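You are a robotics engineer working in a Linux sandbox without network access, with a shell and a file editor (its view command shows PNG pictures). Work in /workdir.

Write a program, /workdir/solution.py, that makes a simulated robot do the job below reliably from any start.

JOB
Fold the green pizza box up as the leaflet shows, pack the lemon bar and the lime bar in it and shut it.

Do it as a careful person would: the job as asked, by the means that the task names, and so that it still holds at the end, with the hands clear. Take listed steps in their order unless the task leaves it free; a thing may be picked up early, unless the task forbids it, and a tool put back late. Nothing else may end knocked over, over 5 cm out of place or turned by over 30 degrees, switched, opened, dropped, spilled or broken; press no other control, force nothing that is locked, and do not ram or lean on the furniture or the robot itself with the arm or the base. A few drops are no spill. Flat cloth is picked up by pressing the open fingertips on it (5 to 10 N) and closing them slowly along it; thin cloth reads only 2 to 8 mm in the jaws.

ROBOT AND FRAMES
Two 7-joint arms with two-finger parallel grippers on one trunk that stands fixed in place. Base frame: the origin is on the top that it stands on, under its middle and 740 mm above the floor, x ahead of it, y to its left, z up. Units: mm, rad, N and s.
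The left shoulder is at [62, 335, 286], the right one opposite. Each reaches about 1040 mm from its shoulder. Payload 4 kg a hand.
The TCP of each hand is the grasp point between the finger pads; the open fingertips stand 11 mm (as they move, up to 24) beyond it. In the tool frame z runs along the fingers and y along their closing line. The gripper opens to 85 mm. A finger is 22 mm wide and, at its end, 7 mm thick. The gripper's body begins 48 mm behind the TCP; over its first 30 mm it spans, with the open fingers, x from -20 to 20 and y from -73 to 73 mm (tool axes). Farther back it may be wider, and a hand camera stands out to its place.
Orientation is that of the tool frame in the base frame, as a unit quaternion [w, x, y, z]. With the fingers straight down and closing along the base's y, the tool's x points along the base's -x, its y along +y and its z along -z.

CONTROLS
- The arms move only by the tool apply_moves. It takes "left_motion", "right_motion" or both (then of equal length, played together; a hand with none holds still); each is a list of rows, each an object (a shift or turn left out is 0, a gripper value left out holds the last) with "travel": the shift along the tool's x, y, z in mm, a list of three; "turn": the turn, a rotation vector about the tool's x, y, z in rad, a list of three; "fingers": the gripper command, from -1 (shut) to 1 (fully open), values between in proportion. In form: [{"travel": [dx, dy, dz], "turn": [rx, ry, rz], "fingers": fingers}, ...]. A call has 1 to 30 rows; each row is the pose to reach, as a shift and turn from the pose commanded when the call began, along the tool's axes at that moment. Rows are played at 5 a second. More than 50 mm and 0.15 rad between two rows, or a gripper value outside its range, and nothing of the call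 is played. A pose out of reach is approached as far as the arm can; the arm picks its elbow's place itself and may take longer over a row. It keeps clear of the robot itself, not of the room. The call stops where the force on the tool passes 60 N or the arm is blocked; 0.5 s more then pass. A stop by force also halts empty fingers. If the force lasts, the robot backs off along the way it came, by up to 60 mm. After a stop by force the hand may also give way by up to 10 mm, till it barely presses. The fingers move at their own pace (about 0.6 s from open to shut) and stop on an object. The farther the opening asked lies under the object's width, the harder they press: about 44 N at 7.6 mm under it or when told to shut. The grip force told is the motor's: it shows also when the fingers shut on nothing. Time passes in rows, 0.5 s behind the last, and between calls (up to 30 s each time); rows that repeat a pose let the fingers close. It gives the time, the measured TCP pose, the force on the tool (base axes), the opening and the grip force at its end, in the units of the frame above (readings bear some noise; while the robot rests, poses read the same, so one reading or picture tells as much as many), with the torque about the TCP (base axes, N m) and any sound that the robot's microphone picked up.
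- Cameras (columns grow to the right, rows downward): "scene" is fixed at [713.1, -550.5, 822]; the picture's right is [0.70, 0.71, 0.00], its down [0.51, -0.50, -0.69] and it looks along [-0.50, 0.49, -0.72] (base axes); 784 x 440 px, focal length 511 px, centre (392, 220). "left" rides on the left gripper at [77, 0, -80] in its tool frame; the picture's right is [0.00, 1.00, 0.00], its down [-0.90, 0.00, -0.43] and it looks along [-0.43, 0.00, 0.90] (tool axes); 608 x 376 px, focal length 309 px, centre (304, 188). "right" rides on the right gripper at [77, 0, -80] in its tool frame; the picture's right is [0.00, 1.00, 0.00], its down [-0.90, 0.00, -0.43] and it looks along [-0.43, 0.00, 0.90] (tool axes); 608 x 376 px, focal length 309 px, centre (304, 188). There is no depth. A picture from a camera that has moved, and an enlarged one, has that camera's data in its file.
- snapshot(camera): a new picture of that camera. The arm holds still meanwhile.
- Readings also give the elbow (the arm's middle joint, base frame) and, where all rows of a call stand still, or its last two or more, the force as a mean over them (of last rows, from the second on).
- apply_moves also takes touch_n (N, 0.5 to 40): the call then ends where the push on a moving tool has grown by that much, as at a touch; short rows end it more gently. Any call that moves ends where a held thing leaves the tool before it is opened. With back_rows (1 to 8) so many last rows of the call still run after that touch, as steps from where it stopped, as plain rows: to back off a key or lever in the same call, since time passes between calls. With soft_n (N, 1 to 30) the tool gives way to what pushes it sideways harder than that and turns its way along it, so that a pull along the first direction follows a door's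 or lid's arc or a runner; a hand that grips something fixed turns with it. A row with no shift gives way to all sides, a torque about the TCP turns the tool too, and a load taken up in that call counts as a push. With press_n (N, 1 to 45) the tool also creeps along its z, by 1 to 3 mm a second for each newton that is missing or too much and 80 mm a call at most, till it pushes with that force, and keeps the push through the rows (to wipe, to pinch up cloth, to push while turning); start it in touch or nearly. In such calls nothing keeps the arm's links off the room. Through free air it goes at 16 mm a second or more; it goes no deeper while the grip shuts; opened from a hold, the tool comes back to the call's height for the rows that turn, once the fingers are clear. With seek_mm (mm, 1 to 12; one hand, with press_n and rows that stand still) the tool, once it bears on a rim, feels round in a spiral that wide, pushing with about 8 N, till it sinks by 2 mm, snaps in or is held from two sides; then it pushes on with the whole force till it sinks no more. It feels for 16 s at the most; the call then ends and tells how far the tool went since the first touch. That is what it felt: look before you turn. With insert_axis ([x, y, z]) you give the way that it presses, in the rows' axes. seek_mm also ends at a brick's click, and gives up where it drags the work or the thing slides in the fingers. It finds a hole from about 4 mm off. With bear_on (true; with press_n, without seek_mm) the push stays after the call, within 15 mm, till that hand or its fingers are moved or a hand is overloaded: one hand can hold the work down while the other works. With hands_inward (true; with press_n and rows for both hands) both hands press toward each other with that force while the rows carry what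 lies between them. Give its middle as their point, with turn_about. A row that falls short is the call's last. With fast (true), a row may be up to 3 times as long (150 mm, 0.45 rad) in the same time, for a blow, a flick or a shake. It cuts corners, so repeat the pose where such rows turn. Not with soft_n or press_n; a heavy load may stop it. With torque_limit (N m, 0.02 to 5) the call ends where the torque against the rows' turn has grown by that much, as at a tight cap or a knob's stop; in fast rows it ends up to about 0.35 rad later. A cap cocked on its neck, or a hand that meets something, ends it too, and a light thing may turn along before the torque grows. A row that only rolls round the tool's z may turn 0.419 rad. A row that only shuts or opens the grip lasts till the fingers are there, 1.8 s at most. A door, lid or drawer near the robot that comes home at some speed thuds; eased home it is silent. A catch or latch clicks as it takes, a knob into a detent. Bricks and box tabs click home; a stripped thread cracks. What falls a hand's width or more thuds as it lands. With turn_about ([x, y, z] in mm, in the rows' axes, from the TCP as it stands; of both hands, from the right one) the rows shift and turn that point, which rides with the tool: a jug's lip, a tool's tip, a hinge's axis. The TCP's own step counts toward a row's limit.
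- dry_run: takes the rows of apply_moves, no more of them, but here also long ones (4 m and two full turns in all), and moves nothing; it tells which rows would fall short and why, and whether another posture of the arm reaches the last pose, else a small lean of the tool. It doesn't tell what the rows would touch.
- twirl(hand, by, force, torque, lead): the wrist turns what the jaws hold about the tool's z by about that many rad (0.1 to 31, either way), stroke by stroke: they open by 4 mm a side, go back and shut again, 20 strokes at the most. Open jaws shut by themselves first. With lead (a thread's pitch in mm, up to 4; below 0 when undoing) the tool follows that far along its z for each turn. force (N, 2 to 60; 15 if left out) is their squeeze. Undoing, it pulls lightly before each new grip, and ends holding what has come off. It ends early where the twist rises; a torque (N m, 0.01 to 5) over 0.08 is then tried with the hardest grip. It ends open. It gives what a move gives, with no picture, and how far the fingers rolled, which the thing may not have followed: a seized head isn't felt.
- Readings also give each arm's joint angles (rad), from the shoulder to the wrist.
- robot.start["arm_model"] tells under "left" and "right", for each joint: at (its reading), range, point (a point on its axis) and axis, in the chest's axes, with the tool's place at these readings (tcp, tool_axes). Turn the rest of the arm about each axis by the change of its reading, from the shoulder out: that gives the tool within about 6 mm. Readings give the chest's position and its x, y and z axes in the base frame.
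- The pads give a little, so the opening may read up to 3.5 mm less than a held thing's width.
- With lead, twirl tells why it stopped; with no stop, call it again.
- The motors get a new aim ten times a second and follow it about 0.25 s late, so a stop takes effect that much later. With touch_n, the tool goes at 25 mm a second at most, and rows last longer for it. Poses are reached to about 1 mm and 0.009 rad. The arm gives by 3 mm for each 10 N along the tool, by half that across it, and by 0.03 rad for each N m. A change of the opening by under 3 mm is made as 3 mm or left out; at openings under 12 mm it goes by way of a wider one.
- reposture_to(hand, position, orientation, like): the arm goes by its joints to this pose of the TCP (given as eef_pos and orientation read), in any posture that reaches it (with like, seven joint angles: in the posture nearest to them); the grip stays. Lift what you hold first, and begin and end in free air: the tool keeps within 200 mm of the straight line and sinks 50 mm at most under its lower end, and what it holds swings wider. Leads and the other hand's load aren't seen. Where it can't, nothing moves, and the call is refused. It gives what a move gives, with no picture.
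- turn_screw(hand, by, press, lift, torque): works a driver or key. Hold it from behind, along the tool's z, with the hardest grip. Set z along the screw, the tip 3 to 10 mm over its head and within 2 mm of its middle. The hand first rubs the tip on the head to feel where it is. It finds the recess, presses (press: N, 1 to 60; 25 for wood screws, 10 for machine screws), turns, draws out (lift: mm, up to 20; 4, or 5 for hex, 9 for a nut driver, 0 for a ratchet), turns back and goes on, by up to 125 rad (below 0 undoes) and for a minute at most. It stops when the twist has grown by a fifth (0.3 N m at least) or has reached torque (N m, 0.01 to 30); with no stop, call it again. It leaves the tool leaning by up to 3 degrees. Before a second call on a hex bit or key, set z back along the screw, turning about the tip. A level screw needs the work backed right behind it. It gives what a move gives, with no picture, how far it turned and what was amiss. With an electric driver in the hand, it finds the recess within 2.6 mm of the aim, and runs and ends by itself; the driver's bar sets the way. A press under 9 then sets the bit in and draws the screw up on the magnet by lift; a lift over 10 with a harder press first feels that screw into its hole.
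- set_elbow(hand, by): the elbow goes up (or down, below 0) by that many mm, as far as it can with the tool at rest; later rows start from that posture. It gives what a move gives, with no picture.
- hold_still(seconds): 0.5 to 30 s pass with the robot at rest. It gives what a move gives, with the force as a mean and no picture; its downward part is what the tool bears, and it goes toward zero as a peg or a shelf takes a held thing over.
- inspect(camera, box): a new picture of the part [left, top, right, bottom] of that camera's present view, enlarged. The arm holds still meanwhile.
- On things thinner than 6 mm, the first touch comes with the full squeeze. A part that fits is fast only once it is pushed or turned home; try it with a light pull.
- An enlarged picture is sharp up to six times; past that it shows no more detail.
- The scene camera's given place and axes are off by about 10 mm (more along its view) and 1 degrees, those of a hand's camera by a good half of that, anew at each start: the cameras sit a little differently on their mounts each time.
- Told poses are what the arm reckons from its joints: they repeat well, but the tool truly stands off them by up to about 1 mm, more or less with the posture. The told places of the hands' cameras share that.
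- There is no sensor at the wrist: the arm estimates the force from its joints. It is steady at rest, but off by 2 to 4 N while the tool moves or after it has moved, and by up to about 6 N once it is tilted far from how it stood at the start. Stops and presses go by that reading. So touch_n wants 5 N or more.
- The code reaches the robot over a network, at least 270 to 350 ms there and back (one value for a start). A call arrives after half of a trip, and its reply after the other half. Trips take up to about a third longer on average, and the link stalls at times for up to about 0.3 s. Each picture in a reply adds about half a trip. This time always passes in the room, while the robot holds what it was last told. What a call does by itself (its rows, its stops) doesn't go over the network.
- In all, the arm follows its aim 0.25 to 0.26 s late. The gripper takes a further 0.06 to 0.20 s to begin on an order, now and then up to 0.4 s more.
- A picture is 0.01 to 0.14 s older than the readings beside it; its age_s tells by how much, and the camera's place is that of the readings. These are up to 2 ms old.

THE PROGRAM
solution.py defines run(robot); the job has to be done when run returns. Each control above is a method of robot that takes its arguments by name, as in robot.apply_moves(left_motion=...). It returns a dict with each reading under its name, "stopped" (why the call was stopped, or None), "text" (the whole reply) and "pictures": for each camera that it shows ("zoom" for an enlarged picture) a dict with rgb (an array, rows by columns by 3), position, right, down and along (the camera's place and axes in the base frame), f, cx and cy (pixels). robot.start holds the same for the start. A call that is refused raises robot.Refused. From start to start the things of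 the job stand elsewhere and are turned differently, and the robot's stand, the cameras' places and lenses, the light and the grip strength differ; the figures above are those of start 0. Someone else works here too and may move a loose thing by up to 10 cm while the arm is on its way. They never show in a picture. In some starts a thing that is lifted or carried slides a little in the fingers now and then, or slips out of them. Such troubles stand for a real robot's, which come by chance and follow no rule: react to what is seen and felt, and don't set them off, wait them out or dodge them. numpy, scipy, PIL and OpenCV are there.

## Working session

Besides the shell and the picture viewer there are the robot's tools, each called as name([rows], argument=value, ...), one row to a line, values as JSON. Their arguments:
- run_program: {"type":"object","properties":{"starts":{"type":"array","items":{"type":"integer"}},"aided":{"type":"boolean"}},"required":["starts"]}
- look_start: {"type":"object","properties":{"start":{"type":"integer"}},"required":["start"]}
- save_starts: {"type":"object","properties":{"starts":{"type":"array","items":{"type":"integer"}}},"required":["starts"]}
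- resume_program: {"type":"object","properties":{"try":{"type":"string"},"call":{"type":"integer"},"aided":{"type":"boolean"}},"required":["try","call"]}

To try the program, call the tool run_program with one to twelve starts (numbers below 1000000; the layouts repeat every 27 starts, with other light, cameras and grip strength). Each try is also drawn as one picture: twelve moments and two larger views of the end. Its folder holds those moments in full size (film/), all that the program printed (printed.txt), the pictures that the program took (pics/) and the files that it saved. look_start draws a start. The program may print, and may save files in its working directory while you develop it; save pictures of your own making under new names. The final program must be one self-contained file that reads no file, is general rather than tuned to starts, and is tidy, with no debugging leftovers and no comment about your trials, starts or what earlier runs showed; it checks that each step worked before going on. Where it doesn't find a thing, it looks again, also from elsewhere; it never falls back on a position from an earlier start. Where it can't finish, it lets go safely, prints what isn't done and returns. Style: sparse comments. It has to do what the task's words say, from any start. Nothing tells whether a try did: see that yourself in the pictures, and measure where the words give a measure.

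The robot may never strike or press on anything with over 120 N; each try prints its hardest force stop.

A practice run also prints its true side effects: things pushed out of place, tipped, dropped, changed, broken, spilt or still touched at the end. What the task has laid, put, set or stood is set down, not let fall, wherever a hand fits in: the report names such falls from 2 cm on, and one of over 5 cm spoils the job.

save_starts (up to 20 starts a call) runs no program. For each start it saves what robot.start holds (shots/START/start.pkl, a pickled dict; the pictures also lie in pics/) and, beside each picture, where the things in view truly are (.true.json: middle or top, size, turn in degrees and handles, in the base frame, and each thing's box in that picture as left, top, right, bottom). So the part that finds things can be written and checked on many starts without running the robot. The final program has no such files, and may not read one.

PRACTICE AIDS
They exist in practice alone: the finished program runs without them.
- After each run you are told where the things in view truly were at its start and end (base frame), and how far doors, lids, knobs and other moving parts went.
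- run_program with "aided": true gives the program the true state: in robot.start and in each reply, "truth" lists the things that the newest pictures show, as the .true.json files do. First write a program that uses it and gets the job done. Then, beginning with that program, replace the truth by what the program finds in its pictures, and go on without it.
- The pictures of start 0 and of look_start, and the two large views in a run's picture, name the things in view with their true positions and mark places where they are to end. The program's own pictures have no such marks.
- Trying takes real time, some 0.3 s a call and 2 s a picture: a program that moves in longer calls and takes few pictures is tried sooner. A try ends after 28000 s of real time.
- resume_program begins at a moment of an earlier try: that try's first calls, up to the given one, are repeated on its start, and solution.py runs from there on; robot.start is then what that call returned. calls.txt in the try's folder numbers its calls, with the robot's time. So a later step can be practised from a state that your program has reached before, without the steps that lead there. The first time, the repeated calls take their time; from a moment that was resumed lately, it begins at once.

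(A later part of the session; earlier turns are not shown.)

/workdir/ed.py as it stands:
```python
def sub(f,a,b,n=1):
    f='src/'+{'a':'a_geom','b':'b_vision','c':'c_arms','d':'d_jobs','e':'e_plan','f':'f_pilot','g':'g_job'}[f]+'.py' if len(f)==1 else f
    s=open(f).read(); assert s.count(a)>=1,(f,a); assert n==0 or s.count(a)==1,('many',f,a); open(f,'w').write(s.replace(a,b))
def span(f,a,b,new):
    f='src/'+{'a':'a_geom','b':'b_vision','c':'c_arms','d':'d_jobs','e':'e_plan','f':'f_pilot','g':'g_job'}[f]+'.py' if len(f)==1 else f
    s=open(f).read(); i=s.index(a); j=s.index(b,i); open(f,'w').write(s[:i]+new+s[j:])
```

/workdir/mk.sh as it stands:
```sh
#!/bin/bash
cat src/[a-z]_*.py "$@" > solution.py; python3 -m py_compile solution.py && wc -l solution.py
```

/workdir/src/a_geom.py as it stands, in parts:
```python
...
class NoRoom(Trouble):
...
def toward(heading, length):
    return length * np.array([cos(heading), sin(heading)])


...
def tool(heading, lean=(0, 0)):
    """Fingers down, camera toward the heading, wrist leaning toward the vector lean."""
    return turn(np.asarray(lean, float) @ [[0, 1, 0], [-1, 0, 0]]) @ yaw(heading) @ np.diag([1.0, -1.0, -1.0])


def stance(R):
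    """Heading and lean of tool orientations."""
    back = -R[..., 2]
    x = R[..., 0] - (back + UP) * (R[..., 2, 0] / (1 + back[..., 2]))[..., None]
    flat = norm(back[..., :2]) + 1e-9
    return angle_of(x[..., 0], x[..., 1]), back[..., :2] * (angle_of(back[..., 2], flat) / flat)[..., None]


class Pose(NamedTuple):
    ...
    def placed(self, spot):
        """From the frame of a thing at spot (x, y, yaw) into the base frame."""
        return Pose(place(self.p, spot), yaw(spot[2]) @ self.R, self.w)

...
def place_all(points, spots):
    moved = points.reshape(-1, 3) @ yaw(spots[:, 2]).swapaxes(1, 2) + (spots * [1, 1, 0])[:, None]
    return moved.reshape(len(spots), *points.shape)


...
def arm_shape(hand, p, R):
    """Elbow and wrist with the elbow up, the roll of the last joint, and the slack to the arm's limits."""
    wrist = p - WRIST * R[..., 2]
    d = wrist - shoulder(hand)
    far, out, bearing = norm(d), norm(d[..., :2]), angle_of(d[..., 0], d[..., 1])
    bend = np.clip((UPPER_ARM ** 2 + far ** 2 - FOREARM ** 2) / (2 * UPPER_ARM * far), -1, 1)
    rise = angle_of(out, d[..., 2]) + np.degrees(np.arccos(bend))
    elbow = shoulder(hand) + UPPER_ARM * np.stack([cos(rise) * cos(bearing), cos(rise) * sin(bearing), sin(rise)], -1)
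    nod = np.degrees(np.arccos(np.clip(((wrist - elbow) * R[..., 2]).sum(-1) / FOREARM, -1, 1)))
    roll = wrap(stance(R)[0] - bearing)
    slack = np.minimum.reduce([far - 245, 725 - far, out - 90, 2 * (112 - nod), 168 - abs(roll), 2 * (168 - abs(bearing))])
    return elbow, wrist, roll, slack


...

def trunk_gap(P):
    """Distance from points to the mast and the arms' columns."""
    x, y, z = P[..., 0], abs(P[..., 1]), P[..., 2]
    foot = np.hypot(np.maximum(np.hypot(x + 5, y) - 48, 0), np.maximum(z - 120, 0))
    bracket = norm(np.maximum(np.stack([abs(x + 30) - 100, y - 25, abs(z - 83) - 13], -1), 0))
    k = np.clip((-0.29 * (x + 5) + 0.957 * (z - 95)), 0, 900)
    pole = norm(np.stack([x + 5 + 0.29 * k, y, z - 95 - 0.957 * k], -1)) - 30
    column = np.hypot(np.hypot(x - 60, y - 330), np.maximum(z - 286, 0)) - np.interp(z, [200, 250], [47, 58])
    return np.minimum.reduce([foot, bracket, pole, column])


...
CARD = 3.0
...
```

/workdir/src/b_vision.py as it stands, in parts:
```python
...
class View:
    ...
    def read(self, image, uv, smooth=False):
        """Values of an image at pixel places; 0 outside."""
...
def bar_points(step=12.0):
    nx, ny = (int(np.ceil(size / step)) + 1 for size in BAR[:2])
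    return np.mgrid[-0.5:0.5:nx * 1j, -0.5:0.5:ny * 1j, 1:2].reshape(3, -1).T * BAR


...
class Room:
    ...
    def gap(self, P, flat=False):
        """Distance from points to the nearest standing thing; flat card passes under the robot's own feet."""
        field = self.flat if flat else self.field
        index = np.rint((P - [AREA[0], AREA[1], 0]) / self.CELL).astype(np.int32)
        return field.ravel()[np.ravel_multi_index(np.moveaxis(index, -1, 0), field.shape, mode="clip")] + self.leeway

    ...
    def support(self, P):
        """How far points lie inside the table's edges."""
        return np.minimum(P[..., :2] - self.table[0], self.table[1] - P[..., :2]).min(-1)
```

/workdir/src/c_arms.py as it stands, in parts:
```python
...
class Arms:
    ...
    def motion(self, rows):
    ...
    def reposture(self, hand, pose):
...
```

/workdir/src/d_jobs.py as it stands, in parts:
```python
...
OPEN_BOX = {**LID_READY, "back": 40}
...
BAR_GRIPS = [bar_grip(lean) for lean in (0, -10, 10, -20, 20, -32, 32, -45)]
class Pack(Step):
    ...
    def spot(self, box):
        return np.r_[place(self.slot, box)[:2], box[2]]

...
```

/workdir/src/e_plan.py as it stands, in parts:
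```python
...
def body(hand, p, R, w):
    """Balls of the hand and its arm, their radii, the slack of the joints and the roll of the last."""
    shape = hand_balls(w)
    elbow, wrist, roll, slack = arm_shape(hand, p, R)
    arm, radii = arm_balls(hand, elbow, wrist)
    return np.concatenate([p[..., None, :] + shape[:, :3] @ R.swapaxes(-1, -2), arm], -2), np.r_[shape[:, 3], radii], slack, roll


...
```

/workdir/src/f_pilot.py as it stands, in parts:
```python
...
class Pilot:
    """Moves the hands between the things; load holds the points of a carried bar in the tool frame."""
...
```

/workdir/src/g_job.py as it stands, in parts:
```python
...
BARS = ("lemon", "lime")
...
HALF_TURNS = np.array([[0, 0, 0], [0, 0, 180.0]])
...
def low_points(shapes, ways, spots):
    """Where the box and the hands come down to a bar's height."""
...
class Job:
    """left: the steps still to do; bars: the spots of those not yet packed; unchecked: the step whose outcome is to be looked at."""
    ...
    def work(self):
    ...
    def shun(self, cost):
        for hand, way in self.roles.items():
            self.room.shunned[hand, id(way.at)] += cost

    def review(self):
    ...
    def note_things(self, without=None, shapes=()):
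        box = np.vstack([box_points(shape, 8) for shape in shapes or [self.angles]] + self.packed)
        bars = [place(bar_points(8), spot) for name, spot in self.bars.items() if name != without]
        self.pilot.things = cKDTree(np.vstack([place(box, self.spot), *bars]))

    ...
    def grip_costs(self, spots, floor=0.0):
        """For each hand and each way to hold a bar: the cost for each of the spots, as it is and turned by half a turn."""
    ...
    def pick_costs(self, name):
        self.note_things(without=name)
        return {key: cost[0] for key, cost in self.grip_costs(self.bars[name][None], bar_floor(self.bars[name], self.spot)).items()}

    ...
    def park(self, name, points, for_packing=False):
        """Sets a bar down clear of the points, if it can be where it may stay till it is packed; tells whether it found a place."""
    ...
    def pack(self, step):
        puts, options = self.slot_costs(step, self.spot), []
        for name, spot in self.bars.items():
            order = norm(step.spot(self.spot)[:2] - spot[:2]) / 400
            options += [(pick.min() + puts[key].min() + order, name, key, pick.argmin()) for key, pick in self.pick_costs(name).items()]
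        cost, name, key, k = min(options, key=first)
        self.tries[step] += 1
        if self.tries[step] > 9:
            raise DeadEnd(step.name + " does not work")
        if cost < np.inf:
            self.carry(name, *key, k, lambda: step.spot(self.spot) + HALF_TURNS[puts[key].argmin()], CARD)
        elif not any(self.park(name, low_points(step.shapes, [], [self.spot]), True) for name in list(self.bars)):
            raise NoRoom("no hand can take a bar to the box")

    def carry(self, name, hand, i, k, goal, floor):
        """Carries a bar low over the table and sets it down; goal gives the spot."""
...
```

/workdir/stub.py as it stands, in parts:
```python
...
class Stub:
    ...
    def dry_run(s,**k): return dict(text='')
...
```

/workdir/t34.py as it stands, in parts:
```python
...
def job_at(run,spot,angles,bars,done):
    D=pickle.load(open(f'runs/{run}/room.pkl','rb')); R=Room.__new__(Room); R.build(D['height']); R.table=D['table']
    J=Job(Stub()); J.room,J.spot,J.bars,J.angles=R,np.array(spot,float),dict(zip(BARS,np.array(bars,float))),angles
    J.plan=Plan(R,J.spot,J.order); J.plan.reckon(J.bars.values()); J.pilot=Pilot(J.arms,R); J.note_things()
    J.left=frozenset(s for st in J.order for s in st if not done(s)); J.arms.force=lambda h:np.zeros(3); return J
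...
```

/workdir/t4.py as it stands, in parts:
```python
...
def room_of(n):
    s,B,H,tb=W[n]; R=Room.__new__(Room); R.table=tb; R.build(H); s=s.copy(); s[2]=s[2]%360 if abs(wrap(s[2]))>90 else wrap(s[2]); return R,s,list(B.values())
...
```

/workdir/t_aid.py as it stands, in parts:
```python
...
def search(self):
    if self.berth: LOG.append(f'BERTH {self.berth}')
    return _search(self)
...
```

```bash
cd /workdir && sed -n '/^def hand_balls/,/^def balls_of/p' src/a_geom.py; sed -n '/^def strain/,/^def body/p' src/e_plan.py; cat > t41.py <<'EOF'
exec(open('dv.py').read())
way=BAR_GRIPS[1]
for q in way.poses:
    q=q.placed((172,-292,-80)); b,r,s,roll=body('left',q.p[None],q.R[None],q.w); g=trunk_gap(b[0])-r
    print(q.p,stance(q.R),s,roll); k=np.argsort(g)[:4]; print(np.c_[b[0][k],r[k],g[k]].round())
    print(arm_shape('left',q.p,q.R)[:2])
EOF
python3 t41.py; grep -h '#dry' runs/094_start124/log.txt | cut -c1-140; grep -h "robot's body" runs/0[6-9]*/log.txt | grep -v '#dry' | cut -c1-260 | head
```

```text
def hand_balls(w):
    """Balls (x, y, z, radius) that fill the hand, in the tool frame; the first four are the pads."""
    t, half = tip_reach(w), w / 2
    paired = [(0, half + 1, t - 11, 11), (0, half + 4, t - 27, 12), (0, half + 9, t - 49, 19),
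              (0, 27 + 0.6 * half, -43, 19), (0, 44 + 0.24 * half, -63, 19), (-33, 14, -105, 24), (54, 28, -161, 21)]
    single = [(0, 0, -58, 20), (78, 0, -91, 20), (52, 0, -105, 14), (54, 0, -161, 21), (0, 0, -104, 42)]
    single += [(0, 0, z, 45) for z in range(-135, -311, -35)]
    return np.array([(x, s * y, z, r) for x, y, z, r in paired for s in (-1, 1)] + single, float)


def balls_of(poses):
def strain(margin, easy):
    return np.where(margin < 0, np.inf, 1.5 * np.clip(1 - margin / easy, 0, 1) ** 2)


def body(hand, p, R, w):
[ 171.68 -290.16  144.  ] (np.float64(-80.0), array([-1.74,  9.85])) [114.93] [0.05]
[[ 119. -288.  206.   19.    5.]
 [ 124. -291.  186.   19.    9.]
 [ 129. -292.  175.   19.   13.]
 [ 148. -320.  312.   21.   14.]]
(array([113.32,  42.35, 583.99]), array([ 162.34, -237.23,  448.8 ]))
[ 171.68 -290.16   28.  ] (np.float64(-80.0), array([-1.74,  9.85])) [142.16] [0.05]
[[ 119. -288.   90.   19.    6.]
 [ 124. -291.   70.   19.    9.]
 [ 129. -292.   59.   19.   13.]
 [ 148. -320.  196.   21.   21.]]
(array([120.67,   0.42, 534.37]), array([ 162.34, -237.23,  332.8 ]))
  #dry left hand would fall short: row 11 (row 11: the arm would meet the other arm; short by 11.0 mm and 0.035 rad; no clear posture reache
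  #dry left hand would fall short: row 11 (row 11: the arm would meet the other arm; short by 11.0 mm and 0.035 rad; no clear posture reache
  #dry left hand would fall short: row 10, 11, 12, 13, 14, 15 (row 10: the arm would meet the other arm; short by 3.0 mm and 0.017 rad; anot
  #dry left hand would fall short: row 9, 10, 11, 12, 13, 14, 15 (row 9: the arm would meet the other arm; short by 3.0 mm and 0.017 rad; an
  #73 200s apply |l*9 p(214 139 144) w0/25 F(1 1 -1) |r*9 p(32 34 304) w0/25 F(1 0 0) right hand out of reach, approached as far as the arm can: row 6 (row 6: the arm would meet the robot's body; short by 12.0 mm and 0.0 rad)
  #101 247s apply |l*24 p(44 -233 40) w0/24 F(-1 0 0) |r F(-5 -1 31) left hand out of reach, approached as far as the arm can: row 8 (row 8: the arm would meet the robot's body; short by 8.0 mm and 0.0 rad) T: e++=-10
  #108 256s apply |l F(-3 1 32) |r*22 p(36 234 43) w0/25 F(0 -1 1) right hand out of reach, approached as far as the arm can: row 8 (row 8: the arm would meet the robot's body; short by 8.0 mm and 0.0 rad) T: e-+=4
  #329 696s apply |l*3 p(172 -289 85) w66/0 F(0 -1 -1) |r F(1 0 0) left hand out of reach, approached as far as the arm can: row 3 (row 3: the arm would meet the robot's body; short by 21.0 mm and 0.0 rad)
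  #354 731s apply |l*3 p(171 -290 143) w66/0 F(-1 -1 -2) |r F(2 0 1) left hand out of reach, approached as far as the arm can: row 3 (row 3: the arm would meet the robot's body; short by 1.0 mm and 0.07 rad)
  #320 697s apply |l*12 p(172 -287 144) w66/0 F(2 2 -1) |r*12 p(166 -411 330) w0/33 F(-1 2 -2) left hand out of reach, approached as far as the arm can: row 12 (row 12: the arm would meet the robot's body; short by 4.0 mm and 0.017 rad)
  #137 251s apply |l F(-1 1 32) |r*22 p(43 233 42) w0/21 F(-2 0 1) right hand out of reach, approached as far as the arm can: row 6 (row 6: the arm would meet the robot's body; short by 7.0 mm and 0.0 rad) T: e-+=-4
```

```bash
cd /workdir && cat > t_probe.py <<'EOF'

def run(robot):
    arms = Arms(robot)
    arms.reposture('right', Pose(np.array([300., -600, 330]), tool(-45), 0))
    arms.reposture('left', Pose(np.array([300., -60, 250]), tool(-60), 0))
    for target, dirs in (((60, -330), (10, 50, 90)), ((-5, 0), (0, 60, 100))):
      for d in dirs:
        for z in (40, 144):
          o = ''
          for w in (0, 66):
            for dh in (0, 45, 90, 135, -90, -135):
                R = tool(-80 + dh)
                far = 215 if target[1] else 230
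                poses = [Pose(np.r_[np.array(target) + toward(d, far - 5 * k), z], R, w) for k in range(28)]
                rows = [Pose(poses[0].p * [1, 1, 0] + [0, 0, 250], R, w)] + poses
                t = robot.dry_run(**arms.motion({'left': rows}))['text']
                m = re.search(r'\(row (\d+): ([^;]*);', t)
                if not m: o += '   --'; continue
                q = rows[int(m.group(1)) - 1]; b, r, s, _ = body('left', q.p[None], q.R[None], w); g = trunk_gap(b[0]) - r
                o += f' {g.min():3.0f}' + ('b' if 'body' in m.group(2) else 'j' if 'joint' in m.group(2) else 'o') + f'{g.argmin():<2d}'
            o += ' |'
          print(target, d, z, o)
EOF
./mk.sh t_probe.py
```

```text
2142 solution.py
```

run_program(starts=[0], aided=true)

```text
start 0: the program ran to its end; ended at 70 s after 146 calls; force stops 0; side effects: none; picture: runs/095_start0/film.png
truly, at the start (base frame, mm): green pizza box middle [149.0, -112.0, 2.0], turned -168.0 degrees; lemon bar middle [288.0, 205.0, 10.0], turned -160.0 degrees; green pizza box inside top [150.0, -113.0, 3.0], turned -168.0 degrees; lime bar middle [45.0, 204.0, 10.0], turned -53.0 degrees; green pizza box left side middle [249.0, -91.0, 2.0], turned to -0.0 degrees (shut 90.0, open 0.0); green pizza box left back ear middle [271.0, -195.0, 2.0], turned to 0.0 degrees (shut 90.0, open 0.0); green pizza box left front ear middle [228.0, 14.0, 2.0], turned to -0.0 degrees (shut 90.0, open 0.0); green pizza box left lid wing middle [282.0, -301.0, 2.0], turned to 0.0 degrees (shut 90.0, open 0.0); green pizza box back wall middle [171.0, -217.0, 2.0], turned to -0.0 degrees (shut 90.0, open 0.0); green pizza box front wall middle [128.0, -6.0, 2.0], turned to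 -0.0 degrees (shut 90.0, open 0.0); green pizza box wall top middle [122.0, 22.0, 2.0], turned to -0.0 degrees (shut 90.0, open 0.0); green pizza box inner wall middle [116.0, 50.0, 2.0], turned to 0.0 degrees (shut 90.0, open 0.0); green pizza box lid middle [192.0, -317.0, 2.0], turned to 0.0 degrees (shut 90.0, open 0.0); green lolly mould middle [590.0, 784.0, 39.0], turned 0.0 degrees
truly, at the end (base frame, mm): green pizza box middle [149.0, -112.0, 2.0], turned -168.0 degrees; lemon bar middle [288.0, 205.0, 10.0], turned -160.0 degrees; green pizza box inside top [150.0, -113.0, 3.0], turned -168.0 degrees; lime bar middle [45.0, 204.0, 10.0], turned -53.0 degrees; green pizza box left side middle [249.0, -91.0, 2.0], turned to -0.0 degrees (shut 90.0, open 0.0); green pizza box left front ear middle [228.0, 14.0, 2.0], turned to -0.0 degrees (shut 90.0, open 0.0); green pizza box left back ear middle [271.0, -195.0, 2.0], turned to 0.0 degrees (shut 90.0, open 0.0); green pizza box front wall middle [128.0, -6.0, 2.0], turned to -0.0 degrees (shut 90.0, open 0.0); green pizza box wall top middle [122.0, 22.0, 2.0], turned to -0.0 degrees (shut 90.0, open 0.0); green pizza box back wall middle [171.0, -217.0, 2.0], turned to -0.0 degrees (shut 90.0, open 0.0); green pizza box inner wall middle [116.0, 50.0, 2.0], turned to 0.0 degrees (shut 90.0, open 0.0); green pizza box left lid wing middle [282.0, -301.0, 2.0], turned to 0.0 degrees (shut 90.0, open 0.0); green pizza box right side middle [49.0, -132.0, 2.0], turned to -0.0 degrees (shut 90.0, open 0.0); green pizza box right front ear middle [28.0, -27.0, 2.0], turned to -0.0 degrees (shut 90.0, open 0.0); green pizza box lid middle [192.0, -317.0, 2.0], turned to 0.0 degrees (shut 90.0, open 0.0);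 green pizza box right back ear middle [71.0, -237.0, 2.0], turned to 0.0 degrees (shut 90.0, open 0.0)
truly, parts that move: green pizza box left side turns from 90 (shut) to 0 (open) degrees: -0 at the start, -0 to -0 on the way, -0 at the end; green pizza box left back ear turns from 90 (shut) to 0 (open) degrees: 0 at the start, 0 to 0 on the way, 0 at the end; green pizza box left front ear turns from 90 (shut) to 0 (open) degrees: -0 at the start, -0 to -0 on the way, -0 at the end; green pizza box left lid wing turns from 90 (shut) to 0 (open) degrees: 0 at the start, 0 to 0 on the way, 0 at the end; green pizza box back wall turns from 90 (shut) to 0 (open) degrees: -0 at the start, -0 to -0 on the way, -0 at the end; green pizza box front wall turns from 90 (shut) to 0 (open) degrees: -0 at the start, -0 to -0 on the way, -0 at the end; green pizza box wall top turns from 90 (shut) to 0 (open) degrees: -0 at the start, -0 to -0 on the way, -0 at the end; green pizza box inner wall turns from 90 (shut) to 0 (open) degrees: 0 at the start, 0 to 0 on the way, 0 at the end
(60, -330) 10 40   15b9   -3o22   2o22   2o22   5b15   6b12 |   7b9   -3o22   2o22   2o22   5b15   6b12 |
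(60, -330) 10 144   13b9   -9o11  -4o11 -14o10   2o15   7o12 |   6b9   -9o11  -4o11 -14o10   2o15   7o12 |
(60, -330) 50 40    4b13  15b9   -9o11   1o10   4b12  15b8  |   4b13   7b9   -9o11   1o10   4b12   7b8  |
(60, -330) 50 144    5o13  14b9  -10o11  -5o10   5o12  14b8  |   5o13   6b9  -10o11  -5o10   5o12   6b8  |
(60, -330) 90 40    3b15  -1b13  11b9  -11b11  11b8   -3b22 |   3b15  -1b13   3b9  -11b11   3b8   -3b22 |
(60, -330) 90 144   -0o15   4o13  14b9  -16o11  14b8   -5b10 |  -0o15   4o13   7b9  -16o11   7b8   -5b10 |
(-5, 0) 0 40  -12b9    --   -- -19b6  -10b15   -- | -19b5    --   -- -19b4  -10b15   -- |
(-5, 0) 0 144    --   --   --   --   --   -- |   --   --   --   --   --   -- |
(-5, 0) 60 40   34j11  34j10  31j8   23j12  31j9   12j13 |  34j11  34j10  24j8   23j12  24j9   12j13 |
(-5, 0) 60 144   23j11  23j10  30j8   14j12  30j9    3j13 |  23j11  23j10  22j8   14j12  22j9    3j13 |
(-5, 0) 100 40   41j25  38j8   19j12   5b15  41j25  38j9  |  41j25  31j8   19j12   5b15  41j25  31j9  |
(-5, 0) 100 144   37j10  37j8   10j12  -3b15  31j11  37j9  |  37j10  29j8   10j12  -3b15  31j11  29j9  |
```

```bash
cd /workdir && cat > /tmp/e4.py <<'EOF'
import sys; sys.path.insert(0,'/workdir')
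from ed import *
sub('a','''    slack = np.minimum.reduce([far - 245, 725 - far, out - 90, 2 * (112 - nod), 168 - abs(roll), 2 * (168 - abs(bearing))])
''','''    # The robot keeps its knuckles off the columns as if the jaws were always open.
    knuckles = np.minimum(*(column_gap(p + R @ [0, y, -63]) for y in (-52, 52))) - 23
    slack = np.minimum.reduce([far - 245, 725 - far, out - 90, 2 * (112 - nod), 168 - abs(roll), 2 * (168 - abs(bearing)), 3 * knuckles])
''')
sub('a','''    column = np.hypot(np.hypot(x - 60, y - 330), np.maximum(z - 286, 0)) - np.interp(z, [200, 250], [47, 58])
    return np.minimum.reduce([foot, bracket, pole, column])
''','''    return np.minimum.reduce([foot, bracket, pole, column_gap(P)])
''')
sub('a','''def trunk_gap(P):''','''def column_gap(P):
    x, y, z = P[..., 0], abs(P[..., 1]), P[..., 2]
    return np.hypot(np.hypot(x - 60, y - 330), np.maximum(z - 286, 0)) - np.interp(z, [200, 250], [52, 63])


def trunk_gap(P):''')
sub('g','''            self.room.shunned[hand, id(way.at)] += cost
''','''            self.room.shunned[hand, id(way.at)] += cost * (1 + self.room.shunned[hand, id(way.at)])
''')
sub('g','''        if cost < np.inf:
            self.carry(name, *key, k, lambda: step.spot(self.spot) + HALF_TURNS[puts[key].argmin()], CARD)
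        elif not any(self.park(name, low_points(step.shapes, [], [self.spot]), True) for name in list(self.bars)):
            raise NoRoom("no hand can take a bar to the box")
''','''        if cost > 12 and any(self.park(name, low_points(step.shapes, [], [self.spot]), True) for name in list(self.bars)):
            return
        if cost == np.inf:
            raise NoRoom("no hand can take a bar to the box")
        self.carry(name, *key, k, lambda: step.spot(self.spot) + HALF_TURNS[puts[key].argmin()], CARD)
''')
EOF
python3 /tmp/e4.py; sed -i "s/R.build(D\['height'\]); R.table=D\['table'\]/R.table=D['table']; R.build(D['height'])/" t34.py
grep -h "lemon(\|lime(" runs/094_start110/log.txt | grep -o "^  #[0-9]* [0-9]*s\|lemon([^)]*)" | tr '\n' ' ' | cut -c1-300; echo
cat > t42.py <<'EOF'
exec(open('t34.py').read().split("if __name__")[0])
def go(J):
    J.survey=lambda:None; del out[:]
    try: Job.work(J)
    except Trouble as t: print('STOP',t)
    print(' '.join(out))
out=[]
J=job_at('094_start110',(198,-111,0),OPEN_BOX,[(-11,-271,-67),(172,-292,-80)],lambda s:not isinstance(s,(Pack,LowerLid,PressLid)))
for n in BARS: print(n,{k:v.round(1).tolist() for k,v in J.pick_costs(n).items() if v.min()<np.inf})
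go(J)
EOF
python3 t42.py
```

```text
lemon(24 -194 -55) lemon(24 -194 -55)   #153 333s lemon(13 -221 -61)   #154 339s lemon(-11 -271 -67) 

lemon {('left', 4): [inf, 2.0], ('right', 6): [inf, 2.7]}
lime {('left', 3): [3.0, inf], ('left', 5): [2.8, inf], ('left', 7): [5.9, inf], ('right', 7): [6.5, inf]}
carry:lemon,l[-11, -271, -67]>[20, -180, 0] <4legs 2s> <5legs 3s> carry:lemon,l[24, -180, -180]>[198, -67, 0] <3legs 0s> carry:lime,l[172, -292, -80]>[198, -130, 0] Low Pre
```

```bash
cd /workdir && cat > t43.py <<'EOF'
exec(open('stub.py').read().split('for N in map')[0])
rng=np.random.default_rng(0); tot=bad=0; B=[]
for N in range(27):
    J=Job(Stub()); J.room,J.spot,bars=room_of(N); J.bars=dict(zip(BARS,bars)); J.pilot=Pilot.__new__(Pilot); o=''
    for name in BARS:
        J.note_things(without=name)
        a=rng.uniform(0,360,150); S=J.bars[name]+np.c_[toward(a,rng.uniform(60,100,150)).T,rng.normal(0,12,150)]
        P=place_all(bar_points(15)*[1,1,0]+[0,0,10],S)
        S=S[(trunk_gap(P).min(1)>0)&(J.room.gap(P).min(1)>0)&(J.room.support(P).min(1)>0)&(J.pilot.things.query(P)[0].min(1)>9)]
        if not len(S): continue
        c=np.min([v.min(1) for v in J.grip_costs(S).values()],0); J.room.leeway=15; c2=np.min([v.min(1) for v in J.grip_costs(S).values()],0); J.room.leeway=0
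        o+=f' {name} {np.isinf(c).sum()}/{np.isinf(c2).sum()}/{len(S)}'; tot+=1; bad+=np.isinf(c2).mean(); B+=[np.r_[N,s] for s in S[np.isinf(c2)]]
    print(N,o,end=';')
print('\n',bad/tot); B=np.array(B); print(B[rng.permutation(len(B))[:30]].astype(int).tolist())
EOF
python3 t43.py
```

```text
0  lemon 0/0/109 lime 6/4/103;1  lemon 10/9/126 lime 15/15/111;2  lemon 0/0/46 lime 2/0/101;3  lemon 0/0/103 lime 13/3/102;4  lemon 15/8/124 lime 9/7/120;5  lemon 1/0/111 lime 0/0/138;6  lemon 13/8/147 lime 24/13/125;7  lemon 16/7/100 lime 18/12/106;8  lemon 9/4/141 lime 20/11/121;9  lemon 0/0/94 lime 25/10/140;10  lemon 3/0/106 lime 8/4/107;11  lemon 6/5/123 lime 5/3/121;12  lemon 3/0/114 lime 4/3/77;13  lemon 1/1/68 lime 4/2/114;14  lemon 5/1/87 lime 0/0/48;15  lemon 0/0/80 lime 2/0/143;16  lemon 1/0/101 lime 0/0/139;17  lemon 3/0/113 lime 0/0/83;18  lemon 8/4/28 lime 6/2/59;19  lemon 16/8/143 lime 12/4/88;20  lemon 7/7/82 lime 0/0/134;21  lemon 1/1/106 lime 3/0/78;22  lemon 11/9/144 lime 5/5/78;23  lemon 9/7/69 lime 3/2/93;24  lemon 4/4/63 lime 1/1/119;25  lemon 1/1/63 lime 0/0/100;26  lemon 0/0/65 lime 0/0/113;
 0.03381124418064869
[[19, 137, -302, -74], [7, 73, 101, 23], [11, 142, 149, 32], [9, 22, 243, -9], [3, -71, 81, -7], [6, 74, 173, 54], [18, -34, -288, 66], [7, 27, 155, 5], [23, 83, -145, 77], [6, 27, 248, -32], [1, 97, 213, -71], [7, 58, 133, 45], [4, 115, 268, 55], [4, 162, 175, 94], [13, 129, 161, 69], [6, 58, 143, 31], [1, 121, 211, -86], [6, 74, 141, 38], [6, 106, 129, -49], [22, 157, 137, 8], [14, 139, 338, -85], [7, 72, 110, 31], [7, 43, 114, 19], [22, 238, 135, 23], [9, 8, 79, -28], [1, 107, 207, -91], [4, 184, 220, -31], [1, 140, 173, -89], [4, 141, 299, 82], [11, 144, 195, 15]]
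```

```bash
cd /workdir && for r in 123 100; do n=$(grep -n "DO LowerLid" runs/094_start$r/log.txt | head -1 | cut -d: -f1); tail -n +$n runs/094_start$r/log.txt | grep -v "#dry\|MEND\|set_e\|BERTH\|^  SEE\|STANDB" | head -27 | cut -c1-200 | grep -v "F(-\?[0-3] -\?[0-3] -\?[0-4]) *$"; echo; done; grep -B7 -m1 "^TROUBLE" runs/094_start123/log.txt | cut -c1-200
```

```text
DO LowerLid try0 box(165 -132 -12) left:(-126 199 153) h180 l(-12 0) right:(126 199 153) h180 l(12 0)
  #374 726s apply |l*2 p(82 87 208) w0/30 F(0 1 -1) |r*2 p(329 37 208) w0/30 F(3 4 2) 
  ~ (166 -133 -12) sh0.74 d1.6 
  #380 734s apply |l*6 p(126 79 153) w0/28 F(-5 1 0) |r*6 p(289 45 152) w0/31 F(10 3 3)  T: w+=109 back=38 w-=94 box(167 -133 -13) lemon(161 -150 -13)(0, 13.0) lime(177 -86 -14)(0, 13.0)
  #381 741s apply |l*30 p(76 -163 114) w0/30 F(1 1 1) |r*30 p(238 -194 128) w0/30 F(1 2 41)  T: w+=96 lid=58 e-+=95 w-=92 box(167 -139 -11) lemon(162 -158 -11)(0, 13.0) lime(174 -98 -15)(0, 12.0)
  #382 742s apply |l*4 p(75 -166 105) w0/31 F(0 1 0) |r*4 p(237 -197 125) w0/31 F(3 3 1) stopped in row 3 (right hand): the force on the tool passed its limit at 63 N (the readings are from after the 
TROUBLE stopped in row 3 (right hand): the force on the tool passed its limit at 63 N (the readings are from after the stop); the commanded pose is now the measured one @must<together<both<perform<do
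  #385 747s apply |l*14 p(101 -32 330) w0/30 F(0 0 0) |r*14 p(362 -117 329) w0/31 F(3 1 2)  T: back=79
  ~ (166 -134 -10) sh0.74 d1.9 back=83±0 lid=50±0
SEE LowerLid back=83 lid=50 err([-0.2  3.2  0.2]) w+:-24 w-:-31
DO LowerLid try1 box(166 -134 -10) left:(-126 199 153) h0 l(-12 0) right:(126 203 152) h180 l(12 10)
  #391 757s apply |l*22 p(75 82 208) w0/30 F(1 1 -1) |r*22 p(323 45 207) w0/30 F(4 1 1) 
  ~ (165 -138 -10) sh0.66 d1.9 
  #395 762s apply |l*8 p(39 -128 146) w0/31 F(0 2 0) |r*8 p(289 -167 147) w0/30 F(4 2 3) 
  #396 764s apply |l*6 p(80 -136 145) w0/31 F(-5 3 0) |r*6 p(247 -159 147) w0/30 F(7 2 2)  T: w+=102 w-=96 box(166 -137 -9) lemon(162 -156 -9)(0, 13.0) lime(172 -98 -15)(0, 13.0)
  #397 766s apply |l*10 p(73 -177 79) w0/28 F(-4 2 2) |r*10 p(240 -201 80) w0/28 F(9 1 1)  T: lid=74 box(164 -143 -8) lemon(160 -162 -8)(0, 13.0) lime(169 -104 -14)(0, 13.0)
  #398 772s hold_ |l F(-4 2 2) |r F(9 1 1) 
  #399 774s apply |l*4 p(47 -173 78) w0/30 F(1 2 0) |r*4 p(267 -207 79) w0/30 F(4 1 1)  T: w+=88 w-=87 lemon(160 -163 -9)(0, 13.0) lime(169 -104 -15)(0, 13.0)
  #402 779s apply |l F(0 0 -1) |r*14 p(362 -118 329) w0/30 F(4 2 1)  T: back=90
  ~ (162 -144 -9) sh0.66 d1.9 back=102±0 lid=70±0
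SEE LowerLid back=102 lid=70 err([-1.7 -1.3 -0.5]) back:+11

DO LowerLid try0 box(352 -111 48) right:(-126 195 152) h0 l(-12 -10) left:(126 199 153) h180 l(12 0)
  ~ (351 -111 48) sh0.86 d1.6 
  #532 997s apply |l*6 p(258 84 151) w0/30 F(2 5 -1) |r*6 p(150 -42 151) w0/28 F(-3 -4 -2)  T: back=38 w+=104 w-=102 lemon(317 -81 47)(0, 13.0)
  #533 1004s apply |l*30 p(440 -83 114) w0/30 F(-2 2 1) |r*30 p(336 -206 113) w0/28 F(0 -1 -3)  T: back=37 w+=62 box(350 -127 45) lemon(318 -95 45)(0, 13.0) lime(365 -138 45)(0, 13.0)
  #537 1014s apply |l*2 p(465 -66 144) w0/30 F(-2 1 -1) |r*2 p(321 -232 143) w0/28 F(-1 -2 -2)  T: w-=61
  #541 1022s apply |l F(-1 -1 -2) |r*11 p(362 -118 240) w0/28 F(-2 -1 -2)  T: lid=12
  ~ (351 -127 45) sh0.61 d1.7 back=34±1 lid=15±1
SEE LowerLid back=34 lid=15 err([ 0.7 -0.1  0.2]) e+-:-12
DRAG left (-42 -78 43) h-180 l(-10 0) (351 -127 45)->(195 -44 12) n23
  ~ (352 -126 45) sh0.50 d1.7 
  ~ (351 -127 45) sh0.56 d1.8 
  #559 1050s apply |l*3 p(377 -212 43) w10/36 F(-1 1 -1) |r F(-2 0 0)  T: inner=100

  MEND right 272->41
  ~ (166 -133 -12) sh0.74 d1.6 
  SEE  err([-0.2 -0.6  0.1]) 
  #379 732s apply |l*2 p(84 89 152) w0/30 F(0 1 0) |r*2 p(330 37 152) w0/30 F(3 2 1) 
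  #380 734s apply |l*6 p(126 79 153) w0/28 F(-5 1 0) |r*6 p(289 45 152) w0/31 F(10 3 3)  T: w+=109 back=38 w-=94 box(167 -133 -13) lemon(161 -150 -13)(0, 13.0) lime(177 -86 -14)(0, 13.0)
  #381 741s apply |l*30 p(76 -163 114) w0/30 F(1 1 1) |r*30 p(238 -194 128) w0/30 F(1 2 41)  T: w+=96 lid=58 e-+=95 w-=92 box(167 -139 -11) lemon(162 -158 -11)(0, 13.0) lime(174 -98 -15)(0, 12.0)
  #382 742s apply |l*4 p(75 -166 105) w0/31 F(0 1 0) |r*4 p(237 -197 125) w0/31 F(3 3 1) stopped in row 3 (right hand): the force on the tool passed its limit at 63 N (the readings are from after the 
TROUBLE stopped in row 3 (right hand): the force on the tool passed its limit at 63 N (the readings are from after the stop); the commanded pose is now the measured one @must<together<both<perform<do
```

```bash
cd /workdir && grep -v "^  #\|MEND\|^  ~\|^  SEE" runs/094_start100/log.txt | head -22 | cut -c1-200; grep -A16 -m1 "^DO Fold s- try0" runs/094_start100/log.txt | cut -c1-170 | tail -12; grep -v "^  #\|MEND\|^  ~\|^  SEE" runs/094_start124/log.txt | grep -v "^SEE\|^DO" | cut -c1-130 | head -40
```

```text
ROOM box(162 138 -4) lemon(215 -281 -69) lime(41 -145 -22) table(-80 -456 608 728)
ROOM box(162 138 -4) lemon(215 -281 -69) lime(41 -145 -22) table(-80 -456 608 728)
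PLAN Fold s-:287 Fold s+:900 Ear e--:319 Ear e-+:497 Ear e+-:729 Ear e++:687 LiftFront:911 Roll:721 Lock:1395 Fold w-:668 Fold w+:1035 Fold flap:645 RaiseBack:512 Pack:1550 Pack:1560 LowerLid:174 Pres
DO Fold s+ try0 box(162 138 -4) left:(144 50 24) h180 l(0 0) right:(-44 -4 28) h180 l(0 -10)
SEE Fold s+ s+=92 e+-=-39 e++=-38 err([ 1.8  0.3 -0.6]) 
DRAG right (76 42 43) h90 l(0 0) (162 139 -4)->(240 -66 48) n29
CARRY lemon left 0/0 (215 -281 -69)->(200 -300 330)
DRAG right (76 42 43) h90 l(0 0) (161 136 -3)->(240 -66 48) n29
DO Fold s- try0 box(242 -64 48) left:(-144 54 25) h180 l(0 10) right:(44 0 27) h0 l(0 0)
CARRY lime left 0/0 (41 -145 -22)->(20 -160 300)
DO Fold s- try0 box(241 -66 48) left:(-144 54 25) h180 l(0 10) right:(44 0 27) h0 l(0 0)
STANDBACK False {'lemon'}
SEE Fold s- s-=13 e--=1 e-+=-0 err([ 0.5 -1.5 -0.1]) 
DO Fold s- try1 box(244 -63 47) left:(-144 4 25) h180 l(0 10) right:(44 -7 28) h0 l(0 -18)
SEE Fold s- s-=86 e--=-14 e-+=-15 err([ 0.7 -1.2 -0.3]) 
DRAG left (-76 0 43) h-90 l(0 0) (246 -60 47)->(240 -88 48) n5
DRAG left (-76 0 43) h-90 l(0 0) (241 -89 48)->(240 -110 48) n3
DO Fold s- try2 box(241 -110 48) left:(-144 54 25) h-0 l(0 10) right:(44 -4 28) h0 l(0 -10)
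SEE Fold s- s-=94 e--=-38 e-+=-38 err([ 1.3 -1.6 -0.4]) 
DO Ear e+- try0 box(241 -111 48) left:(124 -84 41) h180 l(12 0) right:(0 50 28) h-0 l(0 12)
SEE Ear e+- e+-=87 err([ 0.7  0.2 -0.3]) 
DO Ear e-+ try0 box(242 -109 48) left:(-124 85 40) h-135 l(-8 8) right:(-4 -129 29) h45 l(-8 -8)
  #95 231s apply |l*14 p(42 -146 143) w66/0 F(-2 1 -3) |r F(1 -1 0) 
  ~ (241 -67 48) sh0.86 d1.8 
  SEE  err([-0.1 -1.5 -0.2]) 
  #98 234s apply |l*3 p(41 -146 64) w66/0 F(-1 2 -1) |r F(1 -1 0) 
  #100 237s apply |l*6 p(41 -147 27) w66/0 F(0 0 0) |r F(1 -1 0) 
  #101 238s apply |l*3 p(41 -147 27) w52/0 F(0 0 0) |r F(1 -1 0) 
  #102 240s apply |l*3 p(41 -147 28) w44/2 F(0 1 0) |r F(1 -1 0) 
  #103 241s hold_ |l F(0 1 0) |r F(1 -1 0) 
  #104 243s hold_ |l F(0 1 0) |r F(1 -1 0) 
  #105 244s hold_ |l F(0 1 0) |r F(1 -1 0) 
  #106 245s apply |l*2 p(42 -147 46) w44/2 F(-1 2 -3) |r F(1 -1 0) 
  #108 248s apply |l*6 p(20 -160 45) w44/3 F(-2 1 -2) |r F(1 -1 0)  T: lime(20 -161 -60)(0, 27.0)
ROOM box(47 150 2) lemon(57 -178 -86) lime(262 -210 32) table(-136 -416 560 720)
ROOM box(47 150 2) lemon(57 -178 -86) lime(262 -210 32) table(-136 -416 560 720)
PLAN Fold s-:51 Fold s+:281 Ear e--:34 Ear e-+:113 Ear e+-:181 Ear e++:188 LiftFront:258 Roll:189 Lock:532 Fold w-:231 Fold w+:390
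DRAG right (76 0 43) h90 l(0 0) (43 152 0)->(165 -132 36) n33
CARRY lemon left 1/0 (57 -178 -86)->(-60 -260 270)
DRAG right (76 0 43) h90 l(0 0) (43 152 0)->(165 -132 36) n33
CARRY lemon left 5/0 (112 -252 -78)->(-60 -260 240)
TROUBLE stopped in row 3 (left hand): the held thing left the tool; the commanded pose is now the measured one @must<follow<carry<
DRAG right (76 0 43) h90 l(0 0) (42 152 0)->(165 -132 36) n33
CARRY lemon right 6/0 (111 -254 101)->(-60 -280 90)
TROUBLE stopped in row 2 (right hand): the held thing left the tool; the commanded pose is now the measured one @must<follow<carry
DRAG right (76 0 43) h90 l(0 0) (44 154 0)->(165 -132 36) n33
CARRY lemon left 4/1 (112 -252 -75)->(-60 -200 270)
TROUBLE stopped in row 3 (left hand): the held thing left the tool; the commanded pose is now the measured one @must<follow<carry<
STANDBACK False {'lemon'}
DRAG right (76 0 43) h90 l(0 0) (43 153 0)->(165 -132 36) n33
CARRY lemon left 6/1 (113 -252 -73)->(-60 -260 60)
DRAG right (76 0 43) h90 l(0 0) (42 151 0)->(165 -132 36) n33
CARRY lime left 0/0 (262 -210 32)->(280 520 0)
TROUBLE there is no clear way for the hands @search<search<route<carry<h
DRAG right (76 0 43) h90 l(0 0) (42 152 0)->(165 -132 36) n33
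CARRY lime left 1/0 (262 -207 31)->(440 500 330)
TROUBLE there is no clear way for the hands @search<search<route<carry<h
DRAG right (76 0 43) h90 l(0 0) (43 153 0)->(165 -132 36) n33
CARRY lime left 2/1 (262 -207 31)->(120 580 30)
DRAG right (76 0 43) h90 l(0 0) (44 153 0)->(165 -132 36) n33
DRAG left (76 42 43) h-90 l(0 0) (168 -130 35)->(150 -22 12) n15
DRAG left (76 42 43) h-90 l(0 0) (148 -22 11)->(225 -330 12) n29
STANDBACK False set()
DRAG left (76 -42 43) h-90 l(0 10) (226 -332 12)->(180 -44 12) n27
CARRY lime left 2/1 (94 568 -68)->(169 -1 12)
BERTH 25
CARRY lime left 2/1 (121 581 -150)->(169 -1 12)
CARRY lemon left 2/0 (-61 -262 -120)->(183 -62 192)
BERTH 25
STANDBACK False set()
STANDBACK False set()
END real 1374s
```

```bash
cd /workdir && grep -A62 -m1 "^CARRY lemon left 5/0" runs/094_start124/log.txt | grep -v "MEND\|^  SEE\|^  ~\|set_e\|^DRAG" | sed -E 's/ \|[lr] F\([^)]*\)//; s/; the commanded pose is now the measured one//' | cut -c1-170
```

```text
CARRY lemon left 5/0 (112 -252 -78)->(-60 -260 240)
  #67 163s apply |l*9 p(111 -247 144) w66/0 F(-1 0 -1) 
  #69 165s apply |r*6 p(277 38 331) w0/22 F(0 2 -1) 
  #72 168s apply |l*3 p(110 -249 64) w66/0 F(-1 1 1) 
  #74 171s apply |l*6 p(110 -249 28) w66/0 F(-1 0 2) 
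  #75 173s apply |l*3 p(110 -249 28) w52/0 F(-1 0 2) 
  #76 175s apply |l*3 p(110 -249 27) w45/1 F(-1 0 0) stopped in row 3 (left hand): the held thing left the tool T: lemon(111 -255 -78)(0, 10.0)
  #77 176s apply |l*1 p(111 -248 28) w45/2 F(0 -1 -1) 
  #78 177s hold_ |r F(0 2 -1) 
  #79 179s hold_ |r F(0 2 -1) 
  #80 180s hold_ |r F(0 2 -1) 
  #81 182s apply |l*3 p(111 -248 28) w52/0 F(0 -1 0) 
  #82 183s apply |l*3 p(111 -248 28) w44/2 F(0 -1 0) 
  #83 185s hold_ |r F(0 2 -1) 
  #84 186s hold_ |r F(0 2 -1) 
  #85 187s hold_ |r F(0 2 -1) 
  #86 189s apply |l*2 p(110 -248 46) w43/1 F(0 2 -1) 
  #88 190s apply |l*9 p(92 -218 66) w44/2 F(0 0 -3) stopped in row 3 (left hand): the held thing left the tool T: lemon(91 -223 -70)(18, 43.0)
TROUBLE stopped in row 3 (left hand): the held thing left the tool @must<follow<carry<h<park
  #89 192s hold_ |r F(0 2 -1) 
  #90 193s hold_ |r F(0 2 -1) 
  #91 194s hold_ |r F(0 2 -1) 
  #93 196s apply |l*3 p(111 -249 46) w43/2 F(-1 1 -2)  T: lemon(112 -254 -77)(12, 24.0)
  #94 197s apply |l*1 p(110 -248 44) w44/2 F(1 0 -2)  T: lemon(111 -253 -78)(12, 22.0)
  #95 199s apply |l*4 p(110 -249 31) w44/2 F(0 0 3)  T: lemon(111 -255 -79)(0, 10.0)
  #96 200s apply |l*3 p(110 -248 28) w55/0 F(0 0 -1) 
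  #97 202s apply |l*4 p(110 -248 144) w55/0 F(1 0 -1) 
CARRY lemon right 6/0 (111 -254 101)->(-60 -280 90)
  #101 209s apply |r*3 p(303 18 400) w66/0 F(0 0 0) 
  #103 213s apply |r*13 p(257 -266 330) w66/0 F(0 2 1) 
  #105 218s apply |l*19 p(244 15 330) w0/21 F(-1 0 -1) 
  #107 220s apply |r*7 p(202 -150 144) w66/0 F(0 2 0) 
  #109 224s apply |r*10 p(110 -248 144) w66/0 F(0 2 -1) 
  #112 227s apply |r*3 p(109 -247 64) w66/0 F(0 3 -1) 
  #114 230s apply |r*6 p(110 -247 29) w66/0 F(-1 3 0) 
  #115 232s apply |r*3 p(110 -247 29) w52/0 F(-1 3 0) 
  #116 234s apply |r*3 p(110 -247 29) w45/1 F(-1 3 0)  T: lemon(112 -254 -78)(0, 10.0)
  #117 235s hold_ |r F(-1 3 0) 
  #118 236s hold_ |r F(-1 3 0) 
  #119 238s hold_ |r F(-1 3 0) 
  #120 239s apply |r*2 p(110 -247 46) w45/2 F(1 3 -1)  T: lemon(111 -253 -77)(1, 26.0)
  #122 240s apply |l*8 p(261 57 356) w0/20 F(-1 -1 -1) |r*8 p(112 -216 62) w45/1 F(0 2 -1) stopped in row 2 (right hand): the held thing left the tool T: lemon(114 -222 -
TROUBLE stopped in row 2 (right hand): the held thing left the tool @must<follow<carry<h<park
  #123 242s hold_ |r F(0 2 -1) 
  #124 243s hold_ |r F(0 2 -1) 
  #125 244s hold_ |r F(0 2 -1) 
  #127 246s apply |r*2 p(109 -248 46) w45/1 F(0 1 -2)  T: lemon(111 -254 -76)(5, 23.0)
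  #128 247s apply |r*1 p(111 -246 43) w45/1 F(-1 3 -2)  T: lemon(113 -253 -76)(5, 20.0)
  #129 249s apply |r*4 p(111 -246 32) w45/1 F(-1 3 -2) stopped in row 4 (right hand): the force on the tool changed by as much as was asked; the commanded pose now lies o
  #130 250s apply |r*3 p(111 -246 33) w55/0 F(0 1 0) 
  #131 252s apply |r*4 p(110 -246 145) w55/0 F(-1 3 0) 
CARRY lemon left 4/1 (112 -252 -75)->(-60 -200 270)
  #135 262s apply |r*19 p(458 -382 399) w0/21 F(1 3 -1) 
```

```bash
cd /workdir && cat > t44.py <<'EOF'
import glob,re,collections
C=collections.defaultdict(list)
for f in sorted(glob.glob('runs/08[5-9]*/log.txt')+glob.glob('runs/09*/log.txt')):
    L=open(f).read().split('\n'); idx=[i for i,l in enumerate(L) if re.match('CARRY|DO|DRAG|END',l)]
    for a,b in zip(idx,idx[1:]):
        if L[a].startswith('CARRY'):
            seg='\n'.join(L[a:b])
            if not re.search(r' w4[2-6]/',seg): continue
            g=int(L[a].split()[3][0]); name=L[a].split()[1]
            tilts=[int(t) for t in re.findall(name+r'\([^)]*\)\((\d+),',seg)]; tr=re.findall(r'TROUBLE ([^@]*)',seg)
            n=len(re.findall(r'\*3 p\([^)]*\) w52/',seg))
            C[g].append((max(tilts,default=0),n,bool(tr)))
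            if tr or max(tilts,default=0)>12: print(f[5:17],L[a][6:22],'tilt',max(tilts,default=0),'grips',n,(tr or [''])[0][:70])
for g,v in sorted(C.items()): print(g,len(v),'tilts',sorted(t for t,_,_ in v)[::-1][:10],'regrips',sum(n>1 for _,n,_ in v))
EOF
python3 t44.py
```

```text
085_start59/ lime left 0/1 (2 tilt 0 grips 1 stopped in row 2 (left hand): the held thing left the tool; the comman
085_start70/ lime left 2/0 (2 tilt 13 grips 0 
086_start59/ lime right 0/1 ( tilt 0 grips 1 stopped in row 2 (right hand): the held thing left the tool; the comma
086_start59/ lime left 2/1 (2 tilt 0 grips 1 stopped in row 2 (left hand): the held thing left the tool; the comman
086_start70/ lime left 1/0 (2 tilt 0 grips 0 there is no clear way for the hands 
086_start70/ lime left 2/0 (2 tilt 0 grips 1 there is no clear way for the hands 
086_start70/ lime left 3/1 (2 tilt 0 grips 1 there is no clear way for the hands 
086_start70/ lime left 0/0 (2 tilt 0 grips 1 there is no clear way for the hands 
086_start70/ lime left 1/0 (2 tilt 0 grips 0 there is no clear way for the hands 
086_start70/ lime left 2/1 (2 tilt 0 grips 1 there is no clear way for the hands 
086_start70/ lime left 3/1 (2 tilt 0 grips 1 there is no clear way for the hands 
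086_start70/ lime left 4/1 (2 tilt 0 grips 1 there is no clear way for the hands 
086_start70/ lime left 0/0 (2 tilt 0 grips 1 there is no clear way for the hands 
086_start70/ lime left 1/0 (2 tilt 0 grips 1 there is no clear way for the hands 
086_start70/ lime right 1/1 ( tilt 17 grips 2 
089_start70/ lime left 2/1 (2 tilt 15 grips 1 
089_start76/ lemon right 0/1  tilt 0 grips 2 packing the bars is not possible here 
089_start83/ lime left 3/0 (1 tilt 0 grips 1 stopped in row 1 (left hand): the held thing left the tool; the comman
091_start113 lime left 2/1 (- tilt 13 grips 1 
091_start123 lime left 0/0 (3 tilt 0 grips 1 packing the bars is not possible here 
091_start140 lemon left 0/0 ( tilt 1 grips 1 stopped in row 5 (left hand): the held thing left the tool; the comman
092_start113 lemon left 2/1 ( tilt 14 grips 1 
092_start132 lime right 0/0 ( tilt 1 grips 1 stopped in row 6 (right hand): the held thing left the tool; the comma
092_start132 lemon right 2/1  tilt 4 grips 1 the arms are in each other's way 
094_start124 lemon left 5/0 ( tilt 18 grips 2 stopped in row 3 (left hand): the held thing left the tool; the comman
094_start124 lemon right 6/0  tilt 8 grips 1 stopped in row 2 (right hand): the held thing left the tool; the comma
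094_start124 lemon left 4/1 ( tilt 7 grips 1 stopped in row 3 (left hand): the held thing left the tool; the comman
094_start124 lemon left 6/1 ( tilt 59 grips 2 
094_start124 lime left 2/1 (2 tilt 18 grips 1 
094_start124 lime left 2/1 (1 tilt 18 grips 1 
094_start131 lime left 5/1 (1 tilt 17 grips 1 
0 100 tilts [9, 7, 7, 5, 5, 5, 4, 4, 4, 3] regrips 8
1 16 tilts [17, 10, 1, 1, 0, 0, 0, 0, 0, 0] regrips 1
2 18 tilts [18, 18, 15, 14, 13, 13, 9, 8, 4, 2] regrips 0
3 5 tilts [0, 0, 0, 0, 0] regrips 0
4 3 tilts [7, 0, 0] regrips 0
5 2 tilts [18, 17] regrips 1
6 2 tilts [59, 8] regrips 1
```

```bash
cd /workdir && grep -v "^  #\|MEND\|^  ~\|^  SEE\|^SEE\|^PLAN" runs/094_start115/log.txt | cut -c1-110 | tail -34
```

```text
DO Lock try0 box(165 -62 180) left:(-40 -76 74) h180 l(0 0)
DRAG right (0 -78 43) h180 l(0 0) (164 -64 180)->(150 44 168) n13
DO Fold w+ try0 box(151 43 168) left:(131 223 24) h180 l(0 0) right:(-45 210 29) h-135 l(-13 -13)
DO Fold w- try0 box(153 44 168) left:(-131 223 24) h180 l(0 0) right:(45 210 28) h45 l(13 -13)
DRAG right (0 -78 43) h0 l(0 0) (153 43 168)->(135 66 192) n9
DO Fold flap try0 box(135 65 192) left:(-4 344 25) h90 l(-10 0) right:(40 170 28) h-135 l(13 -13)
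DRAG right (0 -78 43) h0 l(0 0) (133 67 192)->(165 88 204) n7
DO RaiseBack try0 box(164 88 204) left:(-21 319 51) h90 l(-8 12) right:(42 -78 43) h0 l(20 0)
TROUBLE the lime bar is in the way @make_room<do<h<advance<work
DRAG right (0 -78 43) h0 l(0 0) (164 88 204)->(165 132 192) n7
TROUBLE the lime bar is in the way @make_room<drag<h<advance<work
DO RaiseBack try0 box(164 88 204) left:(-21 319 51) h90 l(-8 12) right:(42 -78 43) h0 l(20 0)
TROUBLE the lime bar is in the way @make_room<do<h<advance<work
DRAG right (0 -78 43) h180 l(0 0) (164 88 204)->(165 22 204) n7
TROUBLE the lime bar is in the way @make_room<drag<h<advance<work
DRAG right (0 -78 43) h0 l(0 0) (164 88 204)->(120 132 216) n9
TROUBLE the lime bar is in the way @make_room<drag<h<advance<work
DRAG right (0 -78 43) h180 l(0 0) (164 88 204)->(165 -44 204) n13
TROUBLE the lime bar is in the way @make_room<drag<h<advance<work
DRAG right (-76 0 43) h-90 l(0 0) (164 88 204)->(165 176 216) n11
TROUBLE the lime bar is in the way @make_room<drag<h<advance<work
DRAG right (0 -78 43) h180 l(0 0) (164 88 204)->(120 88 228) n9
TROUBLE the lime bar is in the way @make_room<drag<h<advance<work
DRAG left (-76 0 43) h90 l(0 0) (164 88 204)->(150 -88 204) n17
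DO RaiseBack try0 box(150 -91 205) right:(-20 319 51) h90 l(0 12) left:(-42 -78 43) h180 l(0 0)
STANDBACK False set()
CARRY lime right 2/1 (68 199 28)->(171 -130 385)
CARRY lemon right 0/1 (-62 225 -89)->(143 -73 205)
DRAG right (-42 -78 43) h180 l(0 0) (151 -90 205)->(165 110 192) n21
DO LowerLid try0 box(165 109 192) left:(-126 199 153) h180 l(-12 0) right:(126 199 153) h180 l(12 0)
STANDBACK False set()
DO PressLid try0 box(164 117 192) right:(0 -23 143) h0 l(0 0)
STANDBACK False set()
END real 1199s
```

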